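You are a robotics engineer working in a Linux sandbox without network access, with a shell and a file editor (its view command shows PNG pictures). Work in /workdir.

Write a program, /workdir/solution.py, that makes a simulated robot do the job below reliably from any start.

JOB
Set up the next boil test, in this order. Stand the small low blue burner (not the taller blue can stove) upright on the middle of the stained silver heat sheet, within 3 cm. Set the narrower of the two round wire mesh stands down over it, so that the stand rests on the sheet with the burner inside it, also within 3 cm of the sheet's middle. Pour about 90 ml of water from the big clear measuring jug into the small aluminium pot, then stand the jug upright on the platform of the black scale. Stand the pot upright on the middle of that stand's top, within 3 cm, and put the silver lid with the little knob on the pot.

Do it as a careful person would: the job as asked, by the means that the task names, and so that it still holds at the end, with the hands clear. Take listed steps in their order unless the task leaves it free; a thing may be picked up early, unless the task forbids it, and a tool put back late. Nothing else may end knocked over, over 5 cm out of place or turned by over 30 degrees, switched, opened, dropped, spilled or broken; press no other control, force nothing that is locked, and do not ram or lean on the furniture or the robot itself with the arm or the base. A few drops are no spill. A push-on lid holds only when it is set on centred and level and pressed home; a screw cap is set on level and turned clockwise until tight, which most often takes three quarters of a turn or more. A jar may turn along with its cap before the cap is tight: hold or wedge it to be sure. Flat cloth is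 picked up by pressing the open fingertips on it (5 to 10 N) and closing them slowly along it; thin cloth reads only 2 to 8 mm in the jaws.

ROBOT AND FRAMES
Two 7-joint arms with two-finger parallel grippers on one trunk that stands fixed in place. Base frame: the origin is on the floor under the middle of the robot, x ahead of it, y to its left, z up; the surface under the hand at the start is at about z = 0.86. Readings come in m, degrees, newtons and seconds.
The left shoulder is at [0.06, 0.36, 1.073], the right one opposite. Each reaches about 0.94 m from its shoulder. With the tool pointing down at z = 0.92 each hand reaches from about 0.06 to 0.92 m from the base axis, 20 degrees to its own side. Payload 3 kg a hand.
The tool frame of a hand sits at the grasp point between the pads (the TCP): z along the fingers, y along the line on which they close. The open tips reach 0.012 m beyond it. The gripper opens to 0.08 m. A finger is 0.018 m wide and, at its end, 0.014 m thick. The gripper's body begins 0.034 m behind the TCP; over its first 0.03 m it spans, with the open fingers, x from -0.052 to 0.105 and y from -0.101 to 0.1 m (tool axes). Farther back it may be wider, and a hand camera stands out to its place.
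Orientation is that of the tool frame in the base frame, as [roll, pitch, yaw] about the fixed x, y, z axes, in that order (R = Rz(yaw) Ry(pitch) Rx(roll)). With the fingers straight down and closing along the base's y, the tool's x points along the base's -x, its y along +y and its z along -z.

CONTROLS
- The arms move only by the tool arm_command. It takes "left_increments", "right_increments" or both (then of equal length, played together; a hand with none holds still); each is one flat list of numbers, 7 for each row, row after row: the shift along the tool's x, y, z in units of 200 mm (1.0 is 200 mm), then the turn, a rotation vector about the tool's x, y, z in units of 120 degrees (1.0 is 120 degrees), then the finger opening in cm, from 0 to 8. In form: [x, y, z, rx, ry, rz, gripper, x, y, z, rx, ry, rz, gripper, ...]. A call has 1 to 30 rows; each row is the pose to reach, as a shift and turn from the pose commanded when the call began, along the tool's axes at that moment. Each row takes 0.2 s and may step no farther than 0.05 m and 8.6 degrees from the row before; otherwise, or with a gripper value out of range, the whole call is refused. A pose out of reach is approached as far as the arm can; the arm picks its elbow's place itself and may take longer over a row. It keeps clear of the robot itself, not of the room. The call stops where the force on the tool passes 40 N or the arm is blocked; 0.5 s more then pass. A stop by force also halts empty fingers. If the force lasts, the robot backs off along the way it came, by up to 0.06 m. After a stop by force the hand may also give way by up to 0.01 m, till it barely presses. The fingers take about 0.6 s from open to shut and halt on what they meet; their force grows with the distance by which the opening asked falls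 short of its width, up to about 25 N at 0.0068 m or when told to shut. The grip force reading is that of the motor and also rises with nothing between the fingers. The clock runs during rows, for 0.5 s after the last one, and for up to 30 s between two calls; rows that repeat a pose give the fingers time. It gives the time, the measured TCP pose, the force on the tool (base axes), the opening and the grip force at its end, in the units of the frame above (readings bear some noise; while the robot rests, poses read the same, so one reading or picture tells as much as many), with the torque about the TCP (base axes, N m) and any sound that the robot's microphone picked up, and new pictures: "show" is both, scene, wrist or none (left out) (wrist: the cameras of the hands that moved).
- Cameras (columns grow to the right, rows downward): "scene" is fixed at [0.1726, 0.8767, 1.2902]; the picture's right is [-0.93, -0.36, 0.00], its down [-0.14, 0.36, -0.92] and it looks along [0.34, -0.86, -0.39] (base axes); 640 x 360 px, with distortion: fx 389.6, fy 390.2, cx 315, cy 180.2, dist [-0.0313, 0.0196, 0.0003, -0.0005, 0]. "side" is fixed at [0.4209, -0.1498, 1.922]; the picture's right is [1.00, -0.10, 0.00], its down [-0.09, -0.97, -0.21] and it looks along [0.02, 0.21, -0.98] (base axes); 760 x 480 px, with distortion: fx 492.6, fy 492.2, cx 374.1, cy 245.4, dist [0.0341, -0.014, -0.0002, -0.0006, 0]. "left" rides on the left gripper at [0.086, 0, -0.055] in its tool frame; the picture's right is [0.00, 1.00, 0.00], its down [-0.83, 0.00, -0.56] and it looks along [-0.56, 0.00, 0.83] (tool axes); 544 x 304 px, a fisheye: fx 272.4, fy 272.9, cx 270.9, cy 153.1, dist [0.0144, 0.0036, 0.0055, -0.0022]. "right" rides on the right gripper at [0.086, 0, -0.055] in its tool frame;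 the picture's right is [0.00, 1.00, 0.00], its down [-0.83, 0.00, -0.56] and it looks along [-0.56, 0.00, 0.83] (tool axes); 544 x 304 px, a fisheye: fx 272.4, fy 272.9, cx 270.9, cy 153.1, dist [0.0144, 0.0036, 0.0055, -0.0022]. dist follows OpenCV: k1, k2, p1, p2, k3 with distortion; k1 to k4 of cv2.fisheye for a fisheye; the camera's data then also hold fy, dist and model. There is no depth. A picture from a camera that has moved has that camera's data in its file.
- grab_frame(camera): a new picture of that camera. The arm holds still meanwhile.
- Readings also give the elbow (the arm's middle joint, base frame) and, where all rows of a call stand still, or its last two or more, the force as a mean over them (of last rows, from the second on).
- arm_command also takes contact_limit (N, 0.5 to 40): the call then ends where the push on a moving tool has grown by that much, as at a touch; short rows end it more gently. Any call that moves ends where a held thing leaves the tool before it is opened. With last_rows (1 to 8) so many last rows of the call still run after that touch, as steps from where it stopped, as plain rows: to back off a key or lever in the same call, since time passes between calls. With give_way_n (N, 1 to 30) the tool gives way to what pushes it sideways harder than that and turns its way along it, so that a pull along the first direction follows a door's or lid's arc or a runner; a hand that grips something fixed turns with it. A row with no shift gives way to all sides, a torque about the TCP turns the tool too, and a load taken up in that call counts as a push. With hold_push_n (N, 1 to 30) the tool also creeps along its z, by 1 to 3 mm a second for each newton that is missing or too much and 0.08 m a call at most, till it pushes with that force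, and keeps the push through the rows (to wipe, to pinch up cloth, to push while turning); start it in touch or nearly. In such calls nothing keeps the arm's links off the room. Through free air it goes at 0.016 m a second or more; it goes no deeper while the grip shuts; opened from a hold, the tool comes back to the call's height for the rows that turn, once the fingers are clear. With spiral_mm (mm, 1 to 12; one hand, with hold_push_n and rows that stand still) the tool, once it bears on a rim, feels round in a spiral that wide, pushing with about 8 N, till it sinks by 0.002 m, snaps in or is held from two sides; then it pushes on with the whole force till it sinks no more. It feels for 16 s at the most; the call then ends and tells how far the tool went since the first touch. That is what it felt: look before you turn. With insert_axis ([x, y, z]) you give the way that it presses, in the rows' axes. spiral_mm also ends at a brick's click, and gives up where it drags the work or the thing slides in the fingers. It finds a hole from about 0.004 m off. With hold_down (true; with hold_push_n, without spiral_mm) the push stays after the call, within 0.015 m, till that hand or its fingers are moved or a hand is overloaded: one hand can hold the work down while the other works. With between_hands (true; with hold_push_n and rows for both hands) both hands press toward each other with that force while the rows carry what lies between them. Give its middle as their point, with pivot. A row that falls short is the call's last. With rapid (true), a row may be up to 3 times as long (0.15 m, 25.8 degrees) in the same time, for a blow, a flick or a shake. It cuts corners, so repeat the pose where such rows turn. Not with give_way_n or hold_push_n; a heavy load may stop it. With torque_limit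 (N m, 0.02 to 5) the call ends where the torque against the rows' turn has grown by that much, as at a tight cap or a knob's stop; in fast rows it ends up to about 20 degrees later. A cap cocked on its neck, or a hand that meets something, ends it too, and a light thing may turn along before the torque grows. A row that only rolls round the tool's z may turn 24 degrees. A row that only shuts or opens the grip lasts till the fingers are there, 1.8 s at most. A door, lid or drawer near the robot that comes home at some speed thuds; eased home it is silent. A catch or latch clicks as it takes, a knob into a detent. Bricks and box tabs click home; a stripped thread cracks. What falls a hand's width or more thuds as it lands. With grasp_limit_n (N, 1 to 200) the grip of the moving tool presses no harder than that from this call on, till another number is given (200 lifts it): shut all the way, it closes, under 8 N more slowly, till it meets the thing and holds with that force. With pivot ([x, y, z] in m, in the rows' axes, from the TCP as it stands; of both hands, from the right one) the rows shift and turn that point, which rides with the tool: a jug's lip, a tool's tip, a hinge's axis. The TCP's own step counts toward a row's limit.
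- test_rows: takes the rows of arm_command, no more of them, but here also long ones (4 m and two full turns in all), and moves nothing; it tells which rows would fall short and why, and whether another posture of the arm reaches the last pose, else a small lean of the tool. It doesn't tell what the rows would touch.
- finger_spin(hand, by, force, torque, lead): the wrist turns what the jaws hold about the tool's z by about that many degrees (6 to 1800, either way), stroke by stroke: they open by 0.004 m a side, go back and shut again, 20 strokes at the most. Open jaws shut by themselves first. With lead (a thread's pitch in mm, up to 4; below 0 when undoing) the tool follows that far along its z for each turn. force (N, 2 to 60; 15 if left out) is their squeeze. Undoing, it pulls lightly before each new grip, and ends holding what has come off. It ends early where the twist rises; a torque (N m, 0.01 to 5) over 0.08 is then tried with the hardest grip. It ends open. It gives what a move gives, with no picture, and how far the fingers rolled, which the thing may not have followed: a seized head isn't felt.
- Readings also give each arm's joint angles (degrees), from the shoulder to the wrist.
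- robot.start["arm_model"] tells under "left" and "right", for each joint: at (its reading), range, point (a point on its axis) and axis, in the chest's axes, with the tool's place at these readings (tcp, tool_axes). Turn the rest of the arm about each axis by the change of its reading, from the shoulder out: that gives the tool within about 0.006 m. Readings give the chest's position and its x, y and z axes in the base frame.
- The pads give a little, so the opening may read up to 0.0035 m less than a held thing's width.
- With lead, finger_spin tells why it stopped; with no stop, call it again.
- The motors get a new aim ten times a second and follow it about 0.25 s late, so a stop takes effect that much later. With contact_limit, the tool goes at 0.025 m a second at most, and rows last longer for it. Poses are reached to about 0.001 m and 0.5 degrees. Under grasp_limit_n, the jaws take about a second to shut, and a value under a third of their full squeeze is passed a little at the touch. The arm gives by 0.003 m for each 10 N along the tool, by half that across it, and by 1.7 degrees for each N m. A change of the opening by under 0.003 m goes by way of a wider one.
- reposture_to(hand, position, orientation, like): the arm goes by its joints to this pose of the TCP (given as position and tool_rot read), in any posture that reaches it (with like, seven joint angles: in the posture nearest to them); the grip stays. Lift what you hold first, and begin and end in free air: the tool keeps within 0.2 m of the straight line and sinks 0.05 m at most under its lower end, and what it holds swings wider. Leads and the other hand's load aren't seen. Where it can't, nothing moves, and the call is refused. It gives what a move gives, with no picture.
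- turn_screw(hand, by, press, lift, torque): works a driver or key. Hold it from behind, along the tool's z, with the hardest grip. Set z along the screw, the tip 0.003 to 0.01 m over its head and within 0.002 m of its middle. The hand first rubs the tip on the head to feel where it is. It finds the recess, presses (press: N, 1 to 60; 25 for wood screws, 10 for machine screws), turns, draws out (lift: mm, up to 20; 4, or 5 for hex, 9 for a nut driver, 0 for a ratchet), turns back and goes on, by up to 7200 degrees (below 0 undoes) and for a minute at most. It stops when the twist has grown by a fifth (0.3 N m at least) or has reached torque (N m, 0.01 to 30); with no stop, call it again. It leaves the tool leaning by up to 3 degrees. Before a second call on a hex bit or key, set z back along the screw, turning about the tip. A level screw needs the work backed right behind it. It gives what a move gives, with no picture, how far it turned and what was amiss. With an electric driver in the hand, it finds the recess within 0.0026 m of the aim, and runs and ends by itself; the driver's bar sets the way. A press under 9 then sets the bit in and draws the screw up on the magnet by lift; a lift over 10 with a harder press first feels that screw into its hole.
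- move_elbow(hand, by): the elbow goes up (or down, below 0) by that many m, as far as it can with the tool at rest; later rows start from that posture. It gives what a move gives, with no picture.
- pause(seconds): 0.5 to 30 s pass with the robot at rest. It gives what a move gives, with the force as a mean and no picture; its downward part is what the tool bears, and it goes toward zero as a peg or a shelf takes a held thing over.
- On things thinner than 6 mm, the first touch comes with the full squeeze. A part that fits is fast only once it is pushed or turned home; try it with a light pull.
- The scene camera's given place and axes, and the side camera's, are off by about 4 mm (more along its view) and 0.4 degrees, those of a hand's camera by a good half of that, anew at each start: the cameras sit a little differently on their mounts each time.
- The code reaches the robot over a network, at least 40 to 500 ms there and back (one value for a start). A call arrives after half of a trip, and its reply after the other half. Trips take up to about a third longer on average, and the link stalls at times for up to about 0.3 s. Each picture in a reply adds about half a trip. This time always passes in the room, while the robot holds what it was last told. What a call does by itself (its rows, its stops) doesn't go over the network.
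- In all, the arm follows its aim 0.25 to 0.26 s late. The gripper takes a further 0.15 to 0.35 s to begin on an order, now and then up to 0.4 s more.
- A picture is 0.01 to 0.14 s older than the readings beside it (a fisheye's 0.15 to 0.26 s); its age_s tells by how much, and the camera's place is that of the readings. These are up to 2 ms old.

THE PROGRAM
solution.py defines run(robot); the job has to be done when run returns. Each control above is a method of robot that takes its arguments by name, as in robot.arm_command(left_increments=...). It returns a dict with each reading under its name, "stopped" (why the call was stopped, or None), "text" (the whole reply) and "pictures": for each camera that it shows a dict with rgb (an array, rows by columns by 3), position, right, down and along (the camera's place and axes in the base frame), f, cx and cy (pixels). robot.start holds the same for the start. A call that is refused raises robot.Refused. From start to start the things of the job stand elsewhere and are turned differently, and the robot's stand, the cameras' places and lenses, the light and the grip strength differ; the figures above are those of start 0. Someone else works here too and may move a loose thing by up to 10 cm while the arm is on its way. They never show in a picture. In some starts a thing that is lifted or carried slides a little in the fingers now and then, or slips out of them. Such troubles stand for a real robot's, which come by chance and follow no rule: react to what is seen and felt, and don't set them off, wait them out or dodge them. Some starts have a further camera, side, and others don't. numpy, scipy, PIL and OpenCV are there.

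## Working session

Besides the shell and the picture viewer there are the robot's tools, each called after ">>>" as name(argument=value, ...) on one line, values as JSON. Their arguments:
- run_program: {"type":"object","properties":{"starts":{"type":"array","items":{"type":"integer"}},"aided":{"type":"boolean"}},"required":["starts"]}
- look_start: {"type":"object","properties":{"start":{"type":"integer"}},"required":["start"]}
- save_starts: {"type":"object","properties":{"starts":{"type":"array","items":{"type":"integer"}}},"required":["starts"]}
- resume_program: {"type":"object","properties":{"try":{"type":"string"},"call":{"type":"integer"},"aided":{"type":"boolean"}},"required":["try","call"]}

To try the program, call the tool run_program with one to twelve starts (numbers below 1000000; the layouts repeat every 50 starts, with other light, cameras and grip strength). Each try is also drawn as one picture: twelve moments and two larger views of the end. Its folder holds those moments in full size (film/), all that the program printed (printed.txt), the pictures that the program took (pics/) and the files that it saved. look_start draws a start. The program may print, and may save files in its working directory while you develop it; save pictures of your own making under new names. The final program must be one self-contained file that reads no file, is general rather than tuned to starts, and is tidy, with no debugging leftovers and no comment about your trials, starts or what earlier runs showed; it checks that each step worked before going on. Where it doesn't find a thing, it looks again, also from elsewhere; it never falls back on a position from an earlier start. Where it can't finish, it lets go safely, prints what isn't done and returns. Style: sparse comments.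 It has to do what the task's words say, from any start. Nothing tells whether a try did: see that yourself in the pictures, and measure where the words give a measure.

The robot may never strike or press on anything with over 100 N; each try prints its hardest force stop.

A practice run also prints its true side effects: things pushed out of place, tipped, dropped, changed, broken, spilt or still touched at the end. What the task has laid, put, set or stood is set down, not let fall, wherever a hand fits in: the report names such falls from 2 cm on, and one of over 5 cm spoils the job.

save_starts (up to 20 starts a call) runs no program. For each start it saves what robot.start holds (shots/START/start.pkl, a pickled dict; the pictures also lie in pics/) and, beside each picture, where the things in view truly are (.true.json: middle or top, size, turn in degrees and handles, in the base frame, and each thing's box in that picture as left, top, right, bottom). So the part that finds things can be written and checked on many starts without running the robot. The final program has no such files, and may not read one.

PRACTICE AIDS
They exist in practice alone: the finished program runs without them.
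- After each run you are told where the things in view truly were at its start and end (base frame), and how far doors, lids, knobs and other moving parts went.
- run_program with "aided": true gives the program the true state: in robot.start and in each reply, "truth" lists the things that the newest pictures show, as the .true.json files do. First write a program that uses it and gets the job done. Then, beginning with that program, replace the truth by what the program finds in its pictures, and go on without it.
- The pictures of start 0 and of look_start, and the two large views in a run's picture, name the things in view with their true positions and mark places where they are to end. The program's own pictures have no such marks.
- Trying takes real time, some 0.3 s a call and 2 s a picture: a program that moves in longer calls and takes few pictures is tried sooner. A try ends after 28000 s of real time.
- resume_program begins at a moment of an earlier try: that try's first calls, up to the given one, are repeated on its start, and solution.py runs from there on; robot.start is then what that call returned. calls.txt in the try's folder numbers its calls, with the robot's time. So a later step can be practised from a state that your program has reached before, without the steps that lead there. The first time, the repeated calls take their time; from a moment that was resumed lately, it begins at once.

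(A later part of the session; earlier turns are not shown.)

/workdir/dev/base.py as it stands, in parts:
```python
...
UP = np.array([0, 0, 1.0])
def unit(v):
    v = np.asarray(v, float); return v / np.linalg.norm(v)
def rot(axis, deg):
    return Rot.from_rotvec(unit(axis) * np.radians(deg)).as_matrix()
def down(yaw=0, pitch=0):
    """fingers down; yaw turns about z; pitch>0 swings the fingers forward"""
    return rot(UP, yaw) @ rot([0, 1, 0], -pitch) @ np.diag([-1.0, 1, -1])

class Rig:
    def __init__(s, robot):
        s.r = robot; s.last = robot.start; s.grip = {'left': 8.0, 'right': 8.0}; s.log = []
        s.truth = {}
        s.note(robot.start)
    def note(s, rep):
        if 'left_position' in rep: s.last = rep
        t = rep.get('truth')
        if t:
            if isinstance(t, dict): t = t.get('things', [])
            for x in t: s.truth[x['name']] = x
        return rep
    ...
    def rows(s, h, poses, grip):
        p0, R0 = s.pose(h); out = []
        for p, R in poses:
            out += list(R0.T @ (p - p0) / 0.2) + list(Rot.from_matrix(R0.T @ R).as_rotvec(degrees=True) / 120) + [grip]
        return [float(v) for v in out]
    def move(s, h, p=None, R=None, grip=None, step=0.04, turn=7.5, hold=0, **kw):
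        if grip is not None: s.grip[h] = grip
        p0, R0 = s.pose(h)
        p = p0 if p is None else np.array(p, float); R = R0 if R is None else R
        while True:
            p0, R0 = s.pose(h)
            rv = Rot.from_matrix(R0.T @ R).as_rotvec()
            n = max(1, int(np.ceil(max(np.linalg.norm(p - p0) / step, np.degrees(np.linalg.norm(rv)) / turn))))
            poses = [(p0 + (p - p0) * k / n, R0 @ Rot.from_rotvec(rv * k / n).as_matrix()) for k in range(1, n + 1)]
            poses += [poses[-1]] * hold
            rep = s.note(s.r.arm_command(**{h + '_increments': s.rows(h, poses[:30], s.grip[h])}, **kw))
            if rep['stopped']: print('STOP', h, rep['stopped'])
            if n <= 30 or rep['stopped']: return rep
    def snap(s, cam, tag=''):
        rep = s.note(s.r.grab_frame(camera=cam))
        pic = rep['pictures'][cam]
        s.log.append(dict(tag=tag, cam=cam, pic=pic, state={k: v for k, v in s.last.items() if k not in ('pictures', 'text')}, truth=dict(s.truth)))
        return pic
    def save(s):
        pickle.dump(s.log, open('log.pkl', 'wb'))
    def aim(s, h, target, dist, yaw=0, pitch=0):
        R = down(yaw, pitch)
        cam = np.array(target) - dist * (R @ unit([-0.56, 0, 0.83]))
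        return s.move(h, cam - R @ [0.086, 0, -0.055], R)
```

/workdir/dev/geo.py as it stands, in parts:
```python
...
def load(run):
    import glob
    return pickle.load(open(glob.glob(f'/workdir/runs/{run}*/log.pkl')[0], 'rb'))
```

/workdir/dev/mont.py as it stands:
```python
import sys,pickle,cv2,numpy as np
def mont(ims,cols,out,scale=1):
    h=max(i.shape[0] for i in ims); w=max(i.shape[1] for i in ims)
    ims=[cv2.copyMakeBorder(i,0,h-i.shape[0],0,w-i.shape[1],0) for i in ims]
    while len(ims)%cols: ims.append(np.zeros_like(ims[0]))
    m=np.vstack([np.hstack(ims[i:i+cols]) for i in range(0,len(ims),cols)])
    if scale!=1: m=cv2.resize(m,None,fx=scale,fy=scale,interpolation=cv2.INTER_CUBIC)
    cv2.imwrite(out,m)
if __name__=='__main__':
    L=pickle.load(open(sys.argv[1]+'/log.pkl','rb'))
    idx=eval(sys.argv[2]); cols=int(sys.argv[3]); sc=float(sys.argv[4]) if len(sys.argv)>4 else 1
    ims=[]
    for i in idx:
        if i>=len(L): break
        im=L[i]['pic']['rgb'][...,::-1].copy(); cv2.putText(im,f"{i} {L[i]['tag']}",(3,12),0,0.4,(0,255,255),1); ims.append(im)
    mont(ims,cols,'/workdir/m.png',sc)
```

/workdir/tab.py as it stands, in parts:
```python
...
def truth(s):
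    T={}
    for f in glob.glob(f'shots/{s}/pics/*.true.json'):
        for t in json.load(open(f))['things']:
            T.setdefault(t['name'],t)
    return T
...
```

View /workdir/m.png

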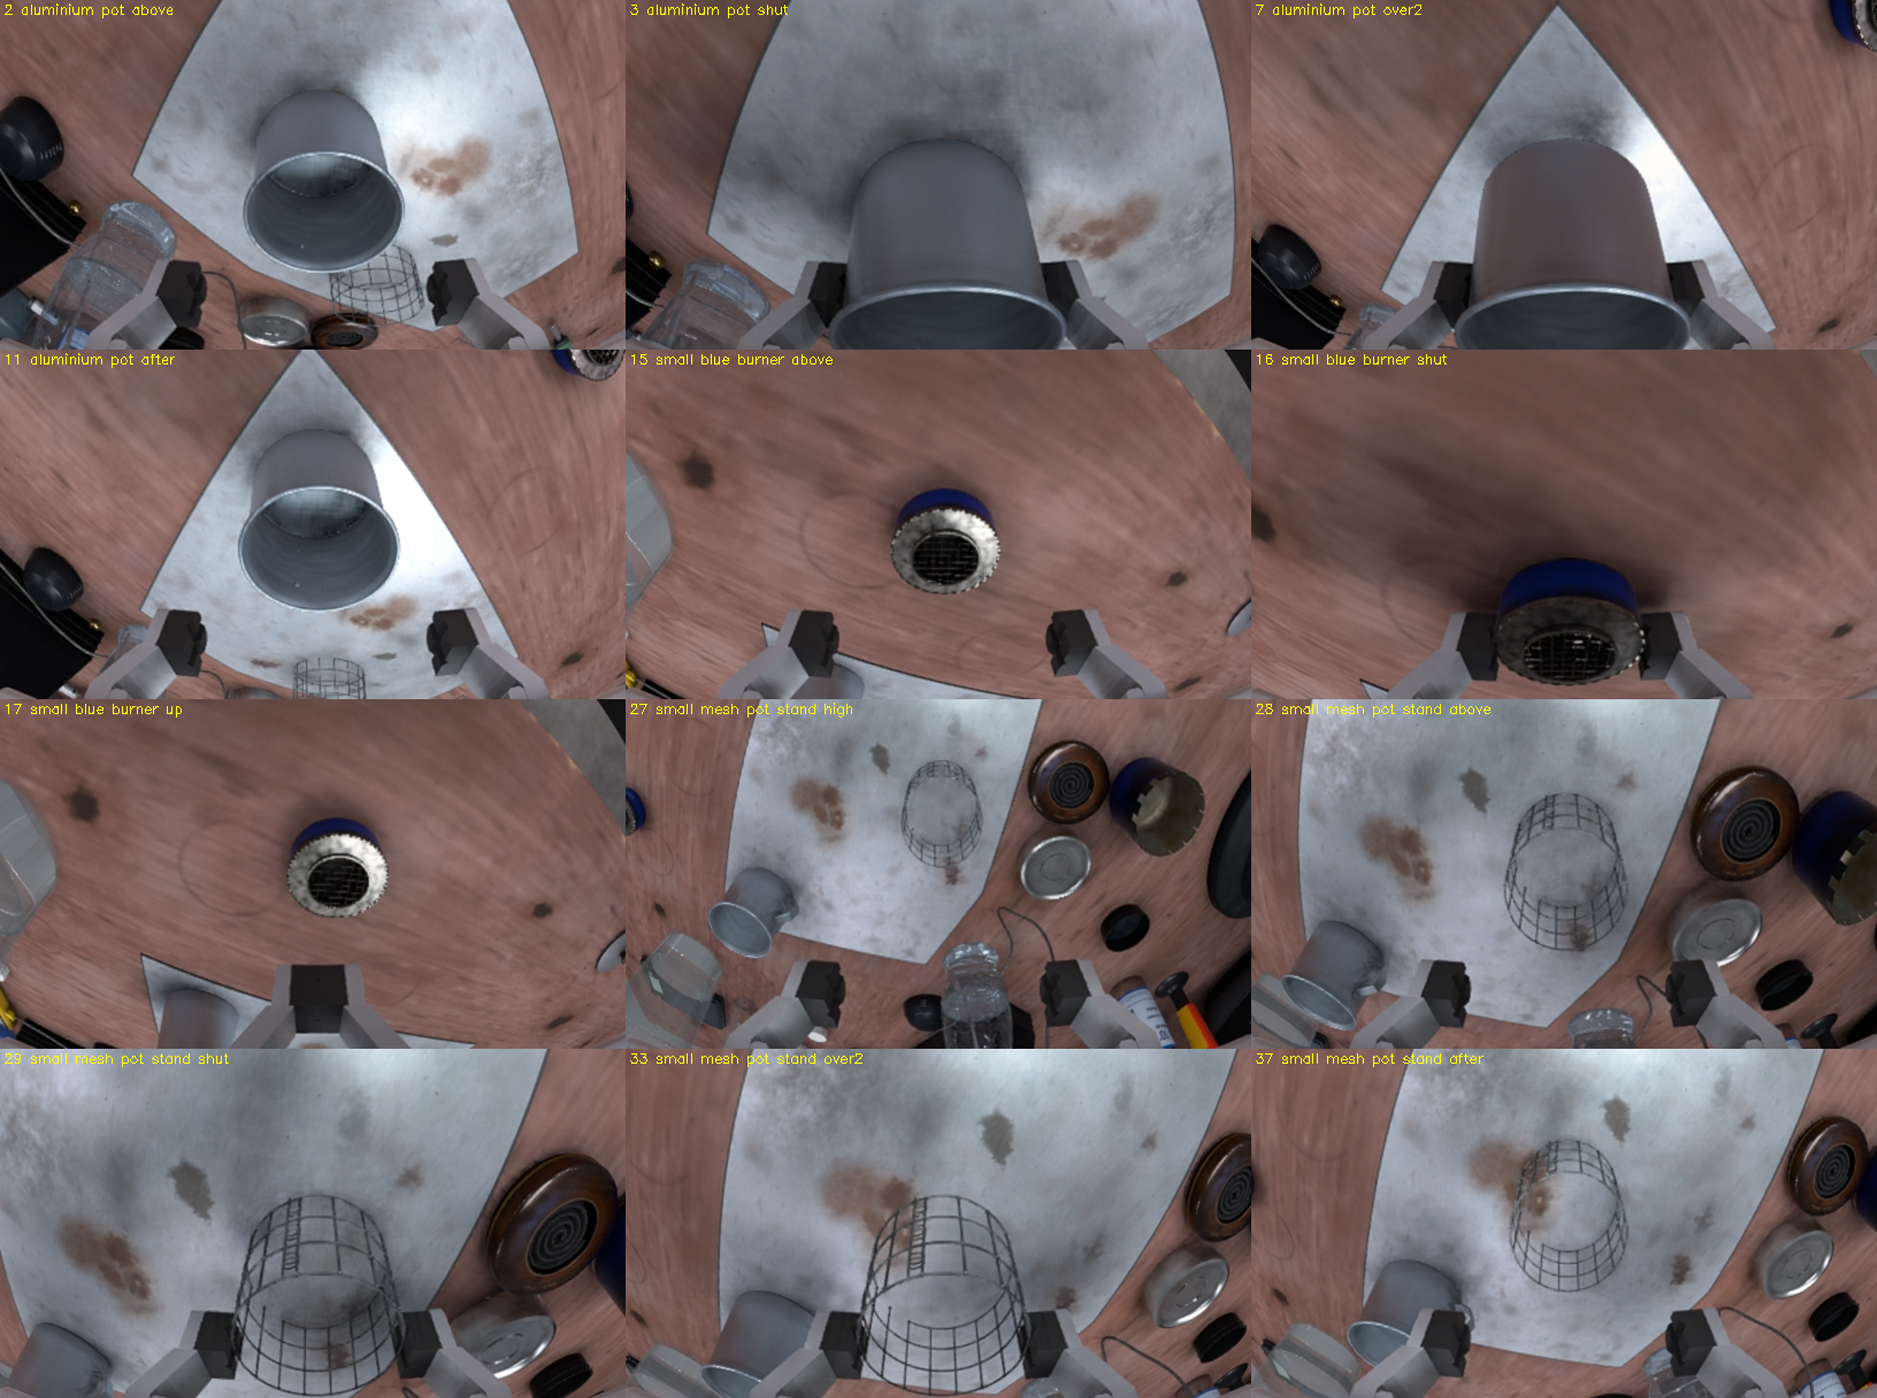

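```bash
cd /workdir/dev && python3 - <<'E'
s=open('base.py').read()
s=s.replace("        s.truth = {}\n        s.note(robot.start)","        s.truth = {}\n        s.note(robot.start)\n        s.cmd = {h: s.pose(h) for h in ('left', 'right')}")
s=s.replace("        p0, R0 = s.pose(h); out = []","        p0, R0 = s.cmd[h]; out = []")
s=s.replace("        p0, R0 = s.pose(h)\n        p = p0","        p0, R0 = s.cmd[h]\n        p = p0")
s=s.replace("            p0, R0 = s.pose(h)\n","            p0, R0 = s.cmd[h]\n")
s=s.replace("            if rep['stopped']: print('STOP', h, rep['stopped'])\n","            s.cmd[h] = poses[:30][-1]\n            if rep['stopped']: print('STOP', h, rep['stopped']); s.cmd[h] = s.pose(h)\n")
open('base.py','w').write(s)
E
cat > e7.py <<'E'
def jugframe(g):
    t = g.truth['water jug']
    c = np.array(t['centre']); h = np.array(t['handles'][0]); u = unit((h - c) * [1, 1, 0])
    a = c - 0.0135 * u; a[2] = 0.86
    return a, u
def err(g, h):
    p, R = g.pose(h); q, S = g.cmd[h]
    return ((p - q) * 1000).round(1).tolist(), Rot.from_matrix(R @ S.T).as_rotvec(degrees=True).round(2).tolist()
def run(robot):
    t0 = time.time()
    g = Rig(robot)
    for p, step in (([0.5, 0.3, 1.0], 0.04), ([0.4, 0.2, 1.1], 0.04), ([0.5, 0.3, 1.0], 0.015), ([0.5, 0.3, 0.98], 0.005), ([0.5, 0.303, 0.98], 0.005), ([0.5, 0.302, 0.98], 0.005), ([0.38, 0.3, 1.1], 0.03)):
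        g.move('left', p, step=step); e0 = err(g, 'left')
        g.note(robot.pause(seconds=0.5)); e1 = err(g, 'left')
        g.note(robot.pause(seconds=1.5)); print(e0, e1, err(g, 'left'))
    print('wall', time.time() - t0)
    rep = robot.grab_frame(camera='side'); print(rep.keys(), rep['text'][:300]); g.note(rep)
    print('wall', time.time() - t0)
    a, u = jugframe(g)
    R = down(-90, 0); p = a + 0.079 * u + 0.116 * UP
    g.move('right', [p[0], p[1], 1.1], R, grip=7)
    g.move('right', p + [0, 0, 0.05], R, grip=7)
    g.move('right', p, R, step=0.02, contact_limit=5)
    g.move('right', grip=0, hold=5)
    g.move('right', p + [0, 0, 0.06], step=0.01)
    print('wall', time.time() - t0)
    g.note(robot.pause(seconds=30)); print(g.last['right_mean force'], g.last['right_opening'])
    print('wall', time.time() - t0)
    P = np.array([0.624, 0.058, 0.92])
    def pose(th):
        Q = rot([1, 0, 0], th)
        lip = np.array([0, -0.0725, 0.145]); tcp = np.array([0, 0.079, 0.116])
        base = (Q @ (np.array([0, -0.048, 0]) - lip))[2]
        L = P + [0, 0.012, 0]; L[2] = max(0.937, 0.912 - base)
        return L + Q @ (tcp - lip), rot([1, 0, 0], th - 2.5) @ down(0)
    g.move('right', *pose(2.5), step=0.02, turn=4)
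    for th in (15, 30, 45, 55): g.move('right', *pose(th), step=0.015, turn=2.5)
    g.aim('left', P - [0, 0, 0.01], 0.32, -20, 14)
    g.note(robot.pause(seconds=20)); print(g.last['right_mean force'], g.last['right_joint angles'])
    for th in (60, 63, 66, 68, 70, 72, 74):
        g.move('right', *pose(th), step=0.005, turn=0.5)
        g.snap('left', 'flow %d' % th)
        g.note(robot.pause(seconds=3)); f0 = g.last['right_mean force']
        g.note(robot.pause(seconds=15))
        g.snap('left', 'th %d' % th); g.snap('right', 'th %d' % th)
        t = g.truth['water jug']
        print(th, f0, g.last['right_mean force'], g.last['right_tool_rot'], t, g.truth['aluminium pot'], g.last['right_joint angles'], 'wall', time.time() - t0)
        if g.last['right_mean force'][2] > -3.7: break
    g.snap('scene')
    for th in (60, 45, 30, 15, 2.5): g.move('right', *pose(th), step=0.015, turn=2.5)
    g.note(robot.pause(seconds=30)); print(g.last['right_mean force'], g.last['right_opening'])
    g.save()
E
cat base.py e7.py > ../solution.py
```

```text
(no output)
```

>>> resume_program(try="009_start0", call=78, aided=true)

```text
start 0: the program ran to its end; ended at 321 s after 54 calls; force stops 0; side effects: water jug tipped; spilled 91 ml or g; water jug is still touched; something was spilt; picture: runs/010_start0/film.png
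truly, at the start (base frame, m): small blue burner middle [0.442, 0.072, 0.871], turned -154.0 degrees; aluminium heat sheet middle [0.694, 0.179, 0.861], turned -90.0 degrees; small mesh pot stand middle [0.739, 0.218, 0.88], turned -62.0 degrees; water jug middle [0.54, -0.127, 0.932], turned 0.0 degrees; aluminium pot middle [0.711, 0.113, 0.891], turned -90.0 degrees; scale platform top [0.512, -0.27, 0.878], turned -90.0 degrees; small mesh pot stand top top [0.739, 0.218, 0.898], turned -90.0 degrees; aluminium pot lid middle [0.382, 0.411, 0.87], turned 106.0 degrees; thermometer probe middle [0.856, 0.072, 0.981], turned -90.0 degrees; white bottle cap middle [0.74, -0.195, 0.867], turned -90.0 degrees; kit bin lid middle [0.938, -0.075, 1.023], turned to -0.0 degrees (shut 0.0, open 110.0); enamel mug middle [0.7, -0.32, 0.9], turned -120.0 degrees; braided probe lead middle [0.863, 0.062, 0.937]; clear water bottle middle [0.852, 0.079, 0.958], turned -90.0 degrees; dark weighing dish middle [0.853, -0.032, 0.875], turned -90.0 degrees; thermometer power button middle [0.847, -0.235, 0.888], slid to -0.0 (shut 0.0, open 0.002)
truly, at the end (base frame, m): small blue burner middle [0.443, 0.072, 0.871], turned -154.0 degrees; aluminium heat sheet middle [0.694, 0.179, 0.861], turned -90.0 degrees; small mesh pot stand middle [0.698, 0.203, 0.88], turned -30.0 degrees; water jug middle [0.617, 0.151, 1.004], turned 81.0 degrees; aluminium pot middle [0.701, 0.138, 0.891], turned -109.0 degrees; scale platform top [0.512, -0.27, 0.878], turned -90.0 degrees; small mesh pot stand top top [0.698, 0.203, 0.898], turned -58.0 degrees; aluminium pot lid middle [0.382, 0.411, 0.87], turned 106.0 degrees; thermometer probe middle [0.856, 0.072, 0.981], turned -90.0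 degrees; clear water bottle middle [0.852, 0.079, 0.958], turned -90.0 degrees; braided probe lead middle [0.863, 0.062, 0.937]; silver snuffer cap middle [0.849, 0.221, 0.869], turned -90.0 degrees; flat brown burner middle [0.815, 0.285, 0.867], turned -30.0 degrees; dark weighing dish middle [0.853, -0.032, 0.875], turned -90.0 degrees; brass grommet middle [0.884, 0.027, 0.864], turned -90.0 degrees; tall blue can stove middle [0.882, 0.315, 0.885], turned -78.0 degrees
truly, parts that move: kit bin lid turns from 0 (shut) to 110 (open) degrees: -0 at the start, -0 to -0 on the way, -0 at the end; thermometer power button slides from 0 (shut) to 2 (open) mm: -0 at the start, -0 to -0 on the way, -0 at the end; scale tare button slides from 0 (shut) to 2 (open) mm: -0 at the start, -0 to -0 on the way, -0 at the end; scale power button slides from 0 (shut) to 2 (open) mm: -0 at the start, -0 to -0 on the way, -0 at the end; lighter trigger slides from 0 (shut) to 3 (open) mm: -0 at the start, -0 to -0 on the way, -0 at the end
([-2.2, -2.4, 0.3], [0.2, 0.5, -0.2]) ([-1.9, -2.2, 0.3], [0.1, 0.2, -0.2]) ([-1.9, -2.2, 0.2], [0.1, 0.2, -0.2])
([-7.1, 0.1, 0.6], [0.2, 0.0, -0.2]) ([-6.8, 0.4, 0.6], [0.1, 0.2, -0.2]) ([-6.8, 0.4, 0.6], [0.1, 0.2, -0.2])
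([-1.2, 0.5, 2.1], [0.1, 0.3, -0.2]) ([-1.3, 0.2, 2.1], [0.1, 0.2, -0.2]) ([-1.3, 0.2, 2.1], [0.1, 0.2, -0.2])
([-1.1, 0.4, 0.8], [0.1, 0.3, -0.2]) ([-1.2, 0.6, 0.9], [0.1, 0.2, -0.2]) ([-1.2, 0.6, 0.9], [0.1, 0.2, -0.2])
([-2.1, -0.6, 1.7], [0.1, 0.2, -0.1]) ([-2.0, -0.7, 1.7], [0.1, 0.2, -0.2]) ([-2.0, -0.7, 1.7], [0.1, 0.2, -0.2])
([-2.0, 0.3, 1.7], [0.1, 0.2, -0.2]) ([-2.0, 0.3, 1.7], [0.1, 0.2, -0.2]) ([-2.0, 0.3, 1.7], [0.1, 0.2, -0.2])
([-1.2, 2.4, -1.9], [0.1, -0.1, -0.3]) ([-1.0, 2.4, -1.7], [0.1, 0.1, -0.2]) ([-1.1, 2.4, -1.7], [0.1, 0.1, -0.2])
wall 29.96552276611328
dict_keys(['stopped', 'text', 'taken', 'truth', 'pictures']) taken
wall 31.797118186950684
wall 45.46944451332092
[-0.01, 0.02, -4.54] 0.0479
wall 77.40415072441101
[0.01, 0.05, -4.52] [-2.5, 31.4, 49.9, 100.4, 33.6, 22.6, 15.2]
60 [-0.09, -0.16, -4.49] [0.0, 0.02, -4.25] [122.6, 0.0, 172.1] {'name': 'water jug', 'centre': [0.617, 0.148, 1.004], 'size': [0.173, 0.12, 0.145], 'yaw': 81.0, 'tilt': 61, 'foot_top_z': [0.892, 1.115], 'handles': [[0.622, 0.18, 1.077]]} {'name': 'aluminium pot', 'centre': [0.701, 0.138, 0.891], 'size': [0.068, 0.078, 0.059], 'yaw': -109.0, 'tilt': 0, 'foot_top_z': [0.862, 0.92]} [-9.5, 34.3, 57.7, 103.2, 40.1, 19.0, 5.8] wall 502.6792640686035
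63 [0.04, 0.03, -3.98] [-0.02, -0.08, -3.69] [119.6, -0.2, 172.0] {'name': 'water jug', 'centre': [0.616, 0.146, 1.004], 'size': [0.173, 0.12, 0.145], 'yaw': 80.0, 'tilt': 64, 'foot_top_z': [0.893, 1.114], 'handles': [[0.621, 0.175, 1.079]]} {'name': 'aluminium pot', 'centre': [0.701, 0.138, 0.891], 'size': [0.068, 0.078, 0.059], 'yaw': -109.0, 'tilt': 0, 'foot_top_z': [0.862, 0.92]} [-13.6, 36.4, 62.4, 104.8, 43.5, 17.0, 0.7] wall 897.2030866146088
[0.01, -0.02, -3.58] 0.0479
```

```bash
cd /workdir; cat runs/010*/printed.txt; tail -3 runs/010*/calls.txt
```

```text
([-2.2, -2.4, 0.3], [0.2, 0.5, -0.2]) ([-1.9, -2.2, 0.3], [0.1, 0.2, -0.2]) ([-1.9, -2.2, 0.2], [0.1, 0.2, -0.2])
([-7.1, 0.1, 0.6], [0.2, 0.0, -0.2]) ([-6.8, 0.4, 0.6], [0.1, 0.2, -0.2]) ([-6.8, 0.4, 0.6], [0.1, 0.2, -0.2])
([-1.2, 0.5, 2.1], [0.1, 0.3, -0.2]) ([-1.3, 0.2, 2.1], [0.1, 0.2, -0.2]) ([-1.3, 0.2, 2.1], [0.1, 0.2, -0.2])
([-1.1, 0.4, 0.8], [0.1, 0.3, -0.2]) ([-1.2, 0.6, 0.9], [0.1, 0.2, -0.2]) ([-1.2, 0.6, 0.9], [0.1, 0.2, -0.2])
([-2.1, -0.6, 1.7], [0.1, 0.2, -0.1]) ([-2.0, -0.7, 1.7], [0.1, 0.2, -0.2]) ([-2.0, -0.7, 1.7], [0.1, 0.2, -0.2])
([-2.0, 0.3, 1.7], [0.1, 0.2, -0.2]) ([-2.0, 0.3, 1.7], [0.1, 0.2, -0.2]) ([-2.0, 0.3, 1.7], [0.1, 0.2, -0.2])
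([-1.2, 2.4, -1.9], [0.1, -0.1, -0.3]) ([-1.0, 2.4, -1.7], [0.1, 0.1, -0.2]) ([-1.1, 2.4, -1.7], [0.1, 0.1, -0.2])
wall 29.96552276611328
dict_keys(['stopped', 'text', 'taken', 'truth', 'pictures']) taken
wall 31.797118186950684
wall 45.46944451332092
[-0.01, 0.02, -4.54] 0.0479
wall 77.40415072441101
[0.01, 0.05, -4.52] [-2.5, 31.4, 49.9, 100.4, 33.6, 22.6, 15.2]
60 [-0.09, -0.16, -4.49] [0.0, 0.02, -4.25] [122.6, 0.0, 172.1] {'name': 'water jug', 'centre': [0.617, 0.148, 1.004], 'size': [0.173, 0.12, 0.145], 'yaw': 81.0, 'tilt': 61, 'foot_top_z': [0.892, 1.115], 'handles': [[0.622, 0.18, 1.077]]} {'name': 'aluminium pot', 'centre': [0.701, 0.138, 0.891], 'size': [0.068, 0.078, 0.059], 'yaw': -109.0, 'tilt': 0, 'foot_top_z': [0.862, 0.92]} [-9.5, 34.3, 57.7, 103.2, 40.1, 19.0, 5.8] wall 502.6792640686035
63 [0.04, 0.03, -3.98] [-0.02, -0.08, -3.69] [119.6, -0.2, 172.0] {'name': 'water jug', 'centre': [0.616, 0.146, 1.004], 'size': [0.173, 0.12, 0.145], 'yaw': 80.0, 'tilt': 64, 'foot_top_z': [0.893, 1.114], 'handles': [[0.621, 0.175, 1.079]]} {'name': 'aluminium pot', 'centre': [0.701, 0.138, 0.891], 'size': [0.068, 0.078, 0.059], 'yaw': -109.0, 'tilt': 0, 'foot_top_z': [0.862, 0.92]} [-13.6, 36.4, 62.4, 104.8, 43.5, 17.0, 0.7] wall 897.2030866146088
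[0.01, -0.02, -3.58] 0.0479
130 289.2 s arm_command
131 290.2 s arm_command
132 321.1 s pause
```

View /workdir/runs/010_start0/film.png

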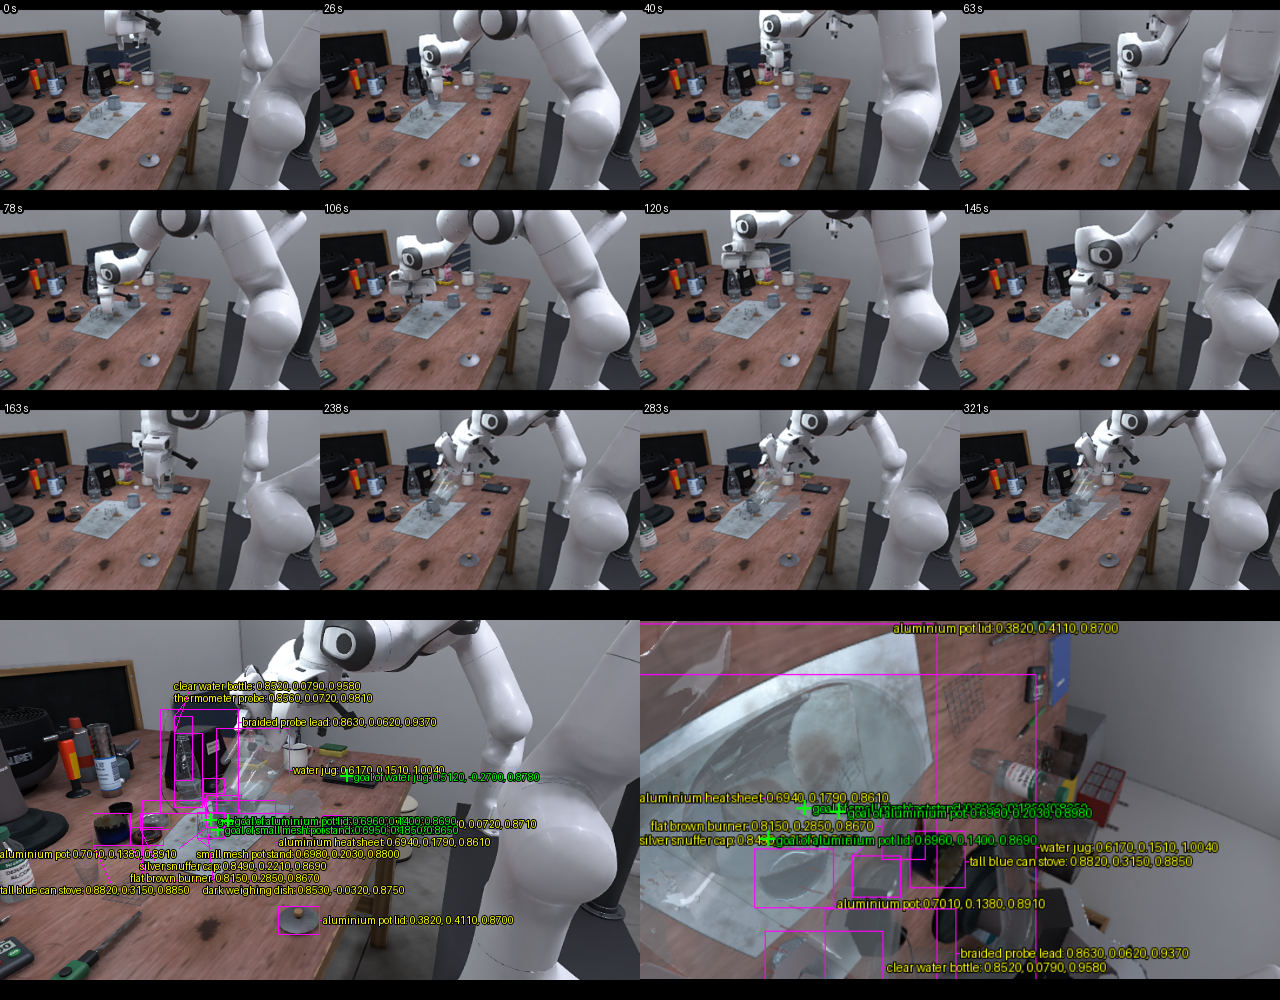

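```bash
cd /workdir; ls runs/010_start0 runs/010_start0/film; sed -n 70,132p runs/010*/calls.txt | tr '\n' ';'; python3 - <<'E'
import sys; sys.path.insert(0,'dev')
from geo import *
L=load('010')
for i,l in enumerate(L): print(i,l['cam'],l['tag'],l['state']['left_position'],l['state']['right_position'],l['state']['right_tool_rot'])
E
python3 dev/mont.py runs/010_start0 "range(7)" 3 1
```

```text
runs/010_start0:
calls.txt
film
film.png
log.pkl
pics
printed.txt
solution.py

runs/010_start0/film:
00_0s.png
01_26s.png
02_40s.png
03_63s.png
04_78s.png
05_106s.png
06_120s.png
07_145s.png
08_163s.png
09_238s.png
10_283s.png
11_321s.png
70 113.5 s grab_frame;71 115.6 s arm_command;72 115.8 s grab_frame;73 117.7 s arm_command;74 118.0 s grab_frame;75 118.3 s grab_frame;76 119.8 s arm_command;77 120.0 s grab_frame;78 122.7 s arm_command;79 124.2 s arm_command;80 125.5 s pause;81 127.8 s pause;82 129.5 s arm_command;83 130.8 s pause;84 133.0 s pause;85 136.1 s arm_command;86 137.4 s pause;87 139.6 s pause;88 141.4 s arm_command;89 142.7 s pause;90 144.9 s pause;91 145.8 s arm_command;92 147.1 s pause;93 149.3 s pause;94 150.2 s arm_command;95 151.5 s pause;96 153.8 s pause;97 155.7 s arm_command;98 156.9 s pause;99 159.2 s pause;100 159.4 s grab_frame;101 163.0 s arm_command;102 164.2 s arm_command;103 166.9 s arm_command;104 169.3 s arm_command;105 171.4 s arm_command;106 202.2 s pause;107 207.4 s arm_command;108 209.1 s arm_command;109 211.4 s arm_command;110 213.3 s arm_command;111 215.1 s arm_command;112 217.0 s arm_command;113 237.8 s pause;114 240.6 s arm_command;115 240.8 s grab_frame;116 244.7 s pause;117 260.4 s pause;118 260.6 s grab_frame;119 261.0 s grab_frame;120 263.2 s arm_command;121 263.5 s grab_frame;122 267.4 s pause;123 283.1 s pause;124 283.3 s grab_frame;125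 283.7 s grab_frame;126 284.1 s grab_frame;127 285.3 s arm_command;128 286.9 s arm_command;129 288.1 s arm_command;130 289.2 s arm_command;131 290.2 s arm_command;132 321.1 s pause;0 left flow 60 [0.4843, 0.1155, 1.094] [0.6161, 0.1378, 1.0807] [122.6, -0.1, 172.1]
1 left th 60 [0.4843, 0.1156, 1.094] [0.6158, 0.1382, 1.0809] [122.6, 0.0, 172.1]
2 right th 60 [0.4843, 0.1156, 1.094] [0.6158, 0.1382, 1.0809] [122.6, 0.0, 172.1]
3 left flow 63 [0.4843, 0.1156, 1.094] [0.6145, 0.1329, 1.0804] [119.6, -0.2, 172.0]
4 left th 63 [0.4843, 0.1156, 1.094] [0.6145, 0.1329, 1.0804] [119.6, -0.2, 172.0]
5 right th 63 [0.4843, 0.1156, 1.094] [0.6145, 0.1329, 1.0804] [119.6, -0.2, 172.0]
6 scene  [0.4843, 0.1156, 1.094] [0.6145, 0.1329, 1.0804] [119.6, -0.2, 172.0]
```

View /workdir/m.png

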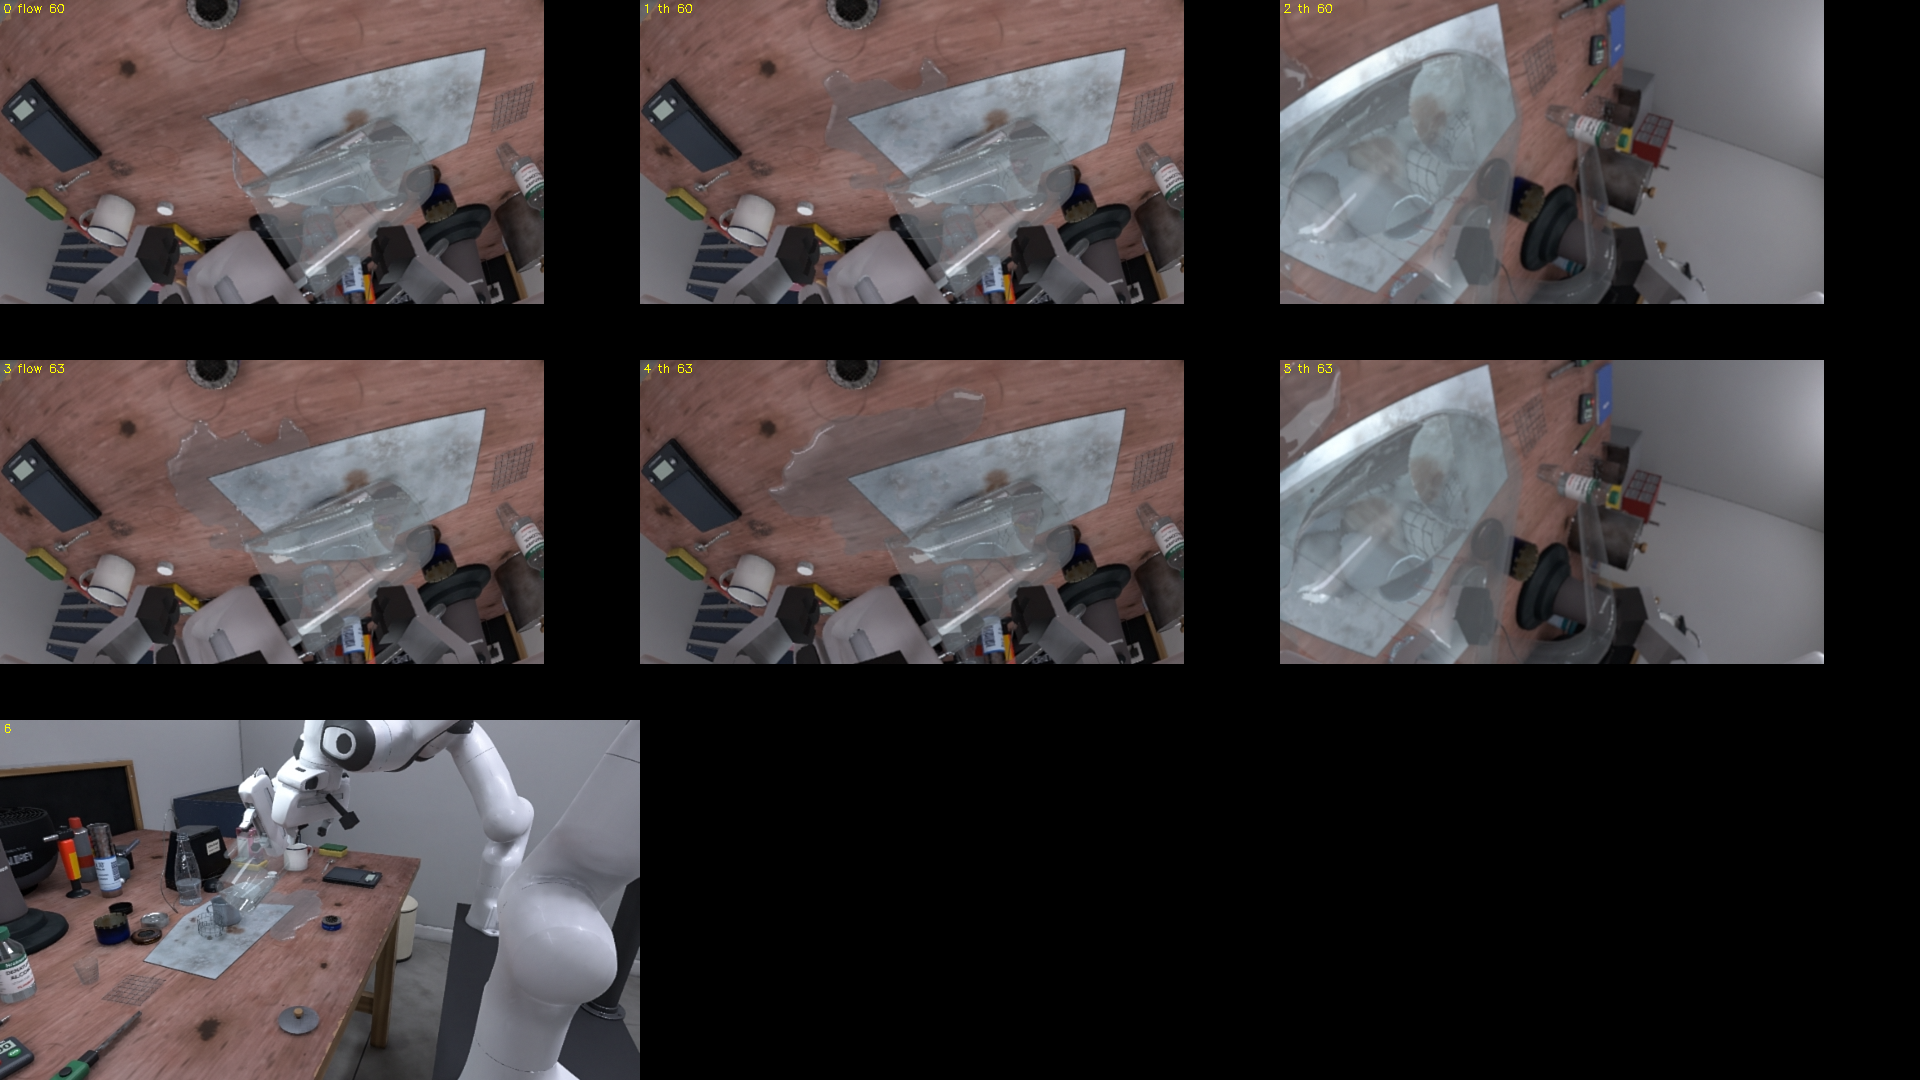

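```bash
cd /workdir; python3 - <<'E'
import sys; sys.path.insert(0,'dev')
from mont import *
import glob
f=sorted(glob.glob('runs/010_start0/film/*.png'))
ims=[cv2.imread(x)[60:330,60:480] for x in f[2:9]]
mont(ims,4,'m.png',1.15)
E
cd dev; cat > e8.py <<'E'
def err(g, h):
    p, R = g.pose(h); q, S = g.cmd[h]
    return ((p - q) * 1000).round(1).tolist(), Rot.from_matrix(R @ S.T).as_rotvec(degrees=True).round(2).tolist()
def run(robot):
    t0 = time.time()
    g = Rig(robot)
    g.move('right', [0.4, -0.4, 1.18])
    for p, yaw, step, hold in (([0.5, 0.3, 1.05], 0, 0.04, 0), ([0.4, 0.2, 1.1], 0, 0.04, 0), ([0.5, 0.3, 1.05], 0, 0.04, 3), ([0.4, 0.2, 1.1], 0, 0.04, 3), ([0.5, 0.3, 1.05], 0, 0.015, 0), ([0.4, 0.2, 1.1], 0, 0.015, 0),
            ([0.4, 0.2, 1.05], 0, 0.015, 0), ([0.4, 0.2, 1.04], 0, 0.003, 0), ([0.403, 0.2, 1.04], 0, 0.003, 0), ([0.402, 0.2, 1.04], 0, 0.003, 0), ([0.402, 0.201, 1.04], 0, 0.003, 0), ([0.7, 0.15, 1.04], 60, 0.04, 0), ([0.7, 0.15, 1.0], 60, 0.01, 0), ([0.7, 0.15, 1.0], -60, 0.01, 0)):
        rep = g.move('left', p, down(yaw), step=step, hold=hold); print(p, step, hold, err(g, 'left'), g.last['left_joint angles'], [l for l in rep['text'].split('\n') if not l.startswith(('left_', 'right_', 'chest', 'time'))], g.last['chest position'])
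    g.move('left', [0.4, 0.4, 1.1], down())
    g.move('right', [0.6, -0.127, 1.1], down(-90)); print(err(g, 'right'), g.last['text'])
    g.move('right', [0.6, -0.127, 1.1], down(-130)); print(err(g, 'right'), g.last['text'])
    g.move('right', [0.6, -0.127, 1.1], down(0)); print(err(g, 'right'), g.last['right_joint angles'])
    rep = robot.reposture_to(hand='right', position=[0.5, -0.2, 1.15], orientation=[180, 0, 180]); print(rep['text'])
    print('wall', time.time() - t0)
E
cat base.py e8.py > ../solution.py
```

```text
(no output)
```

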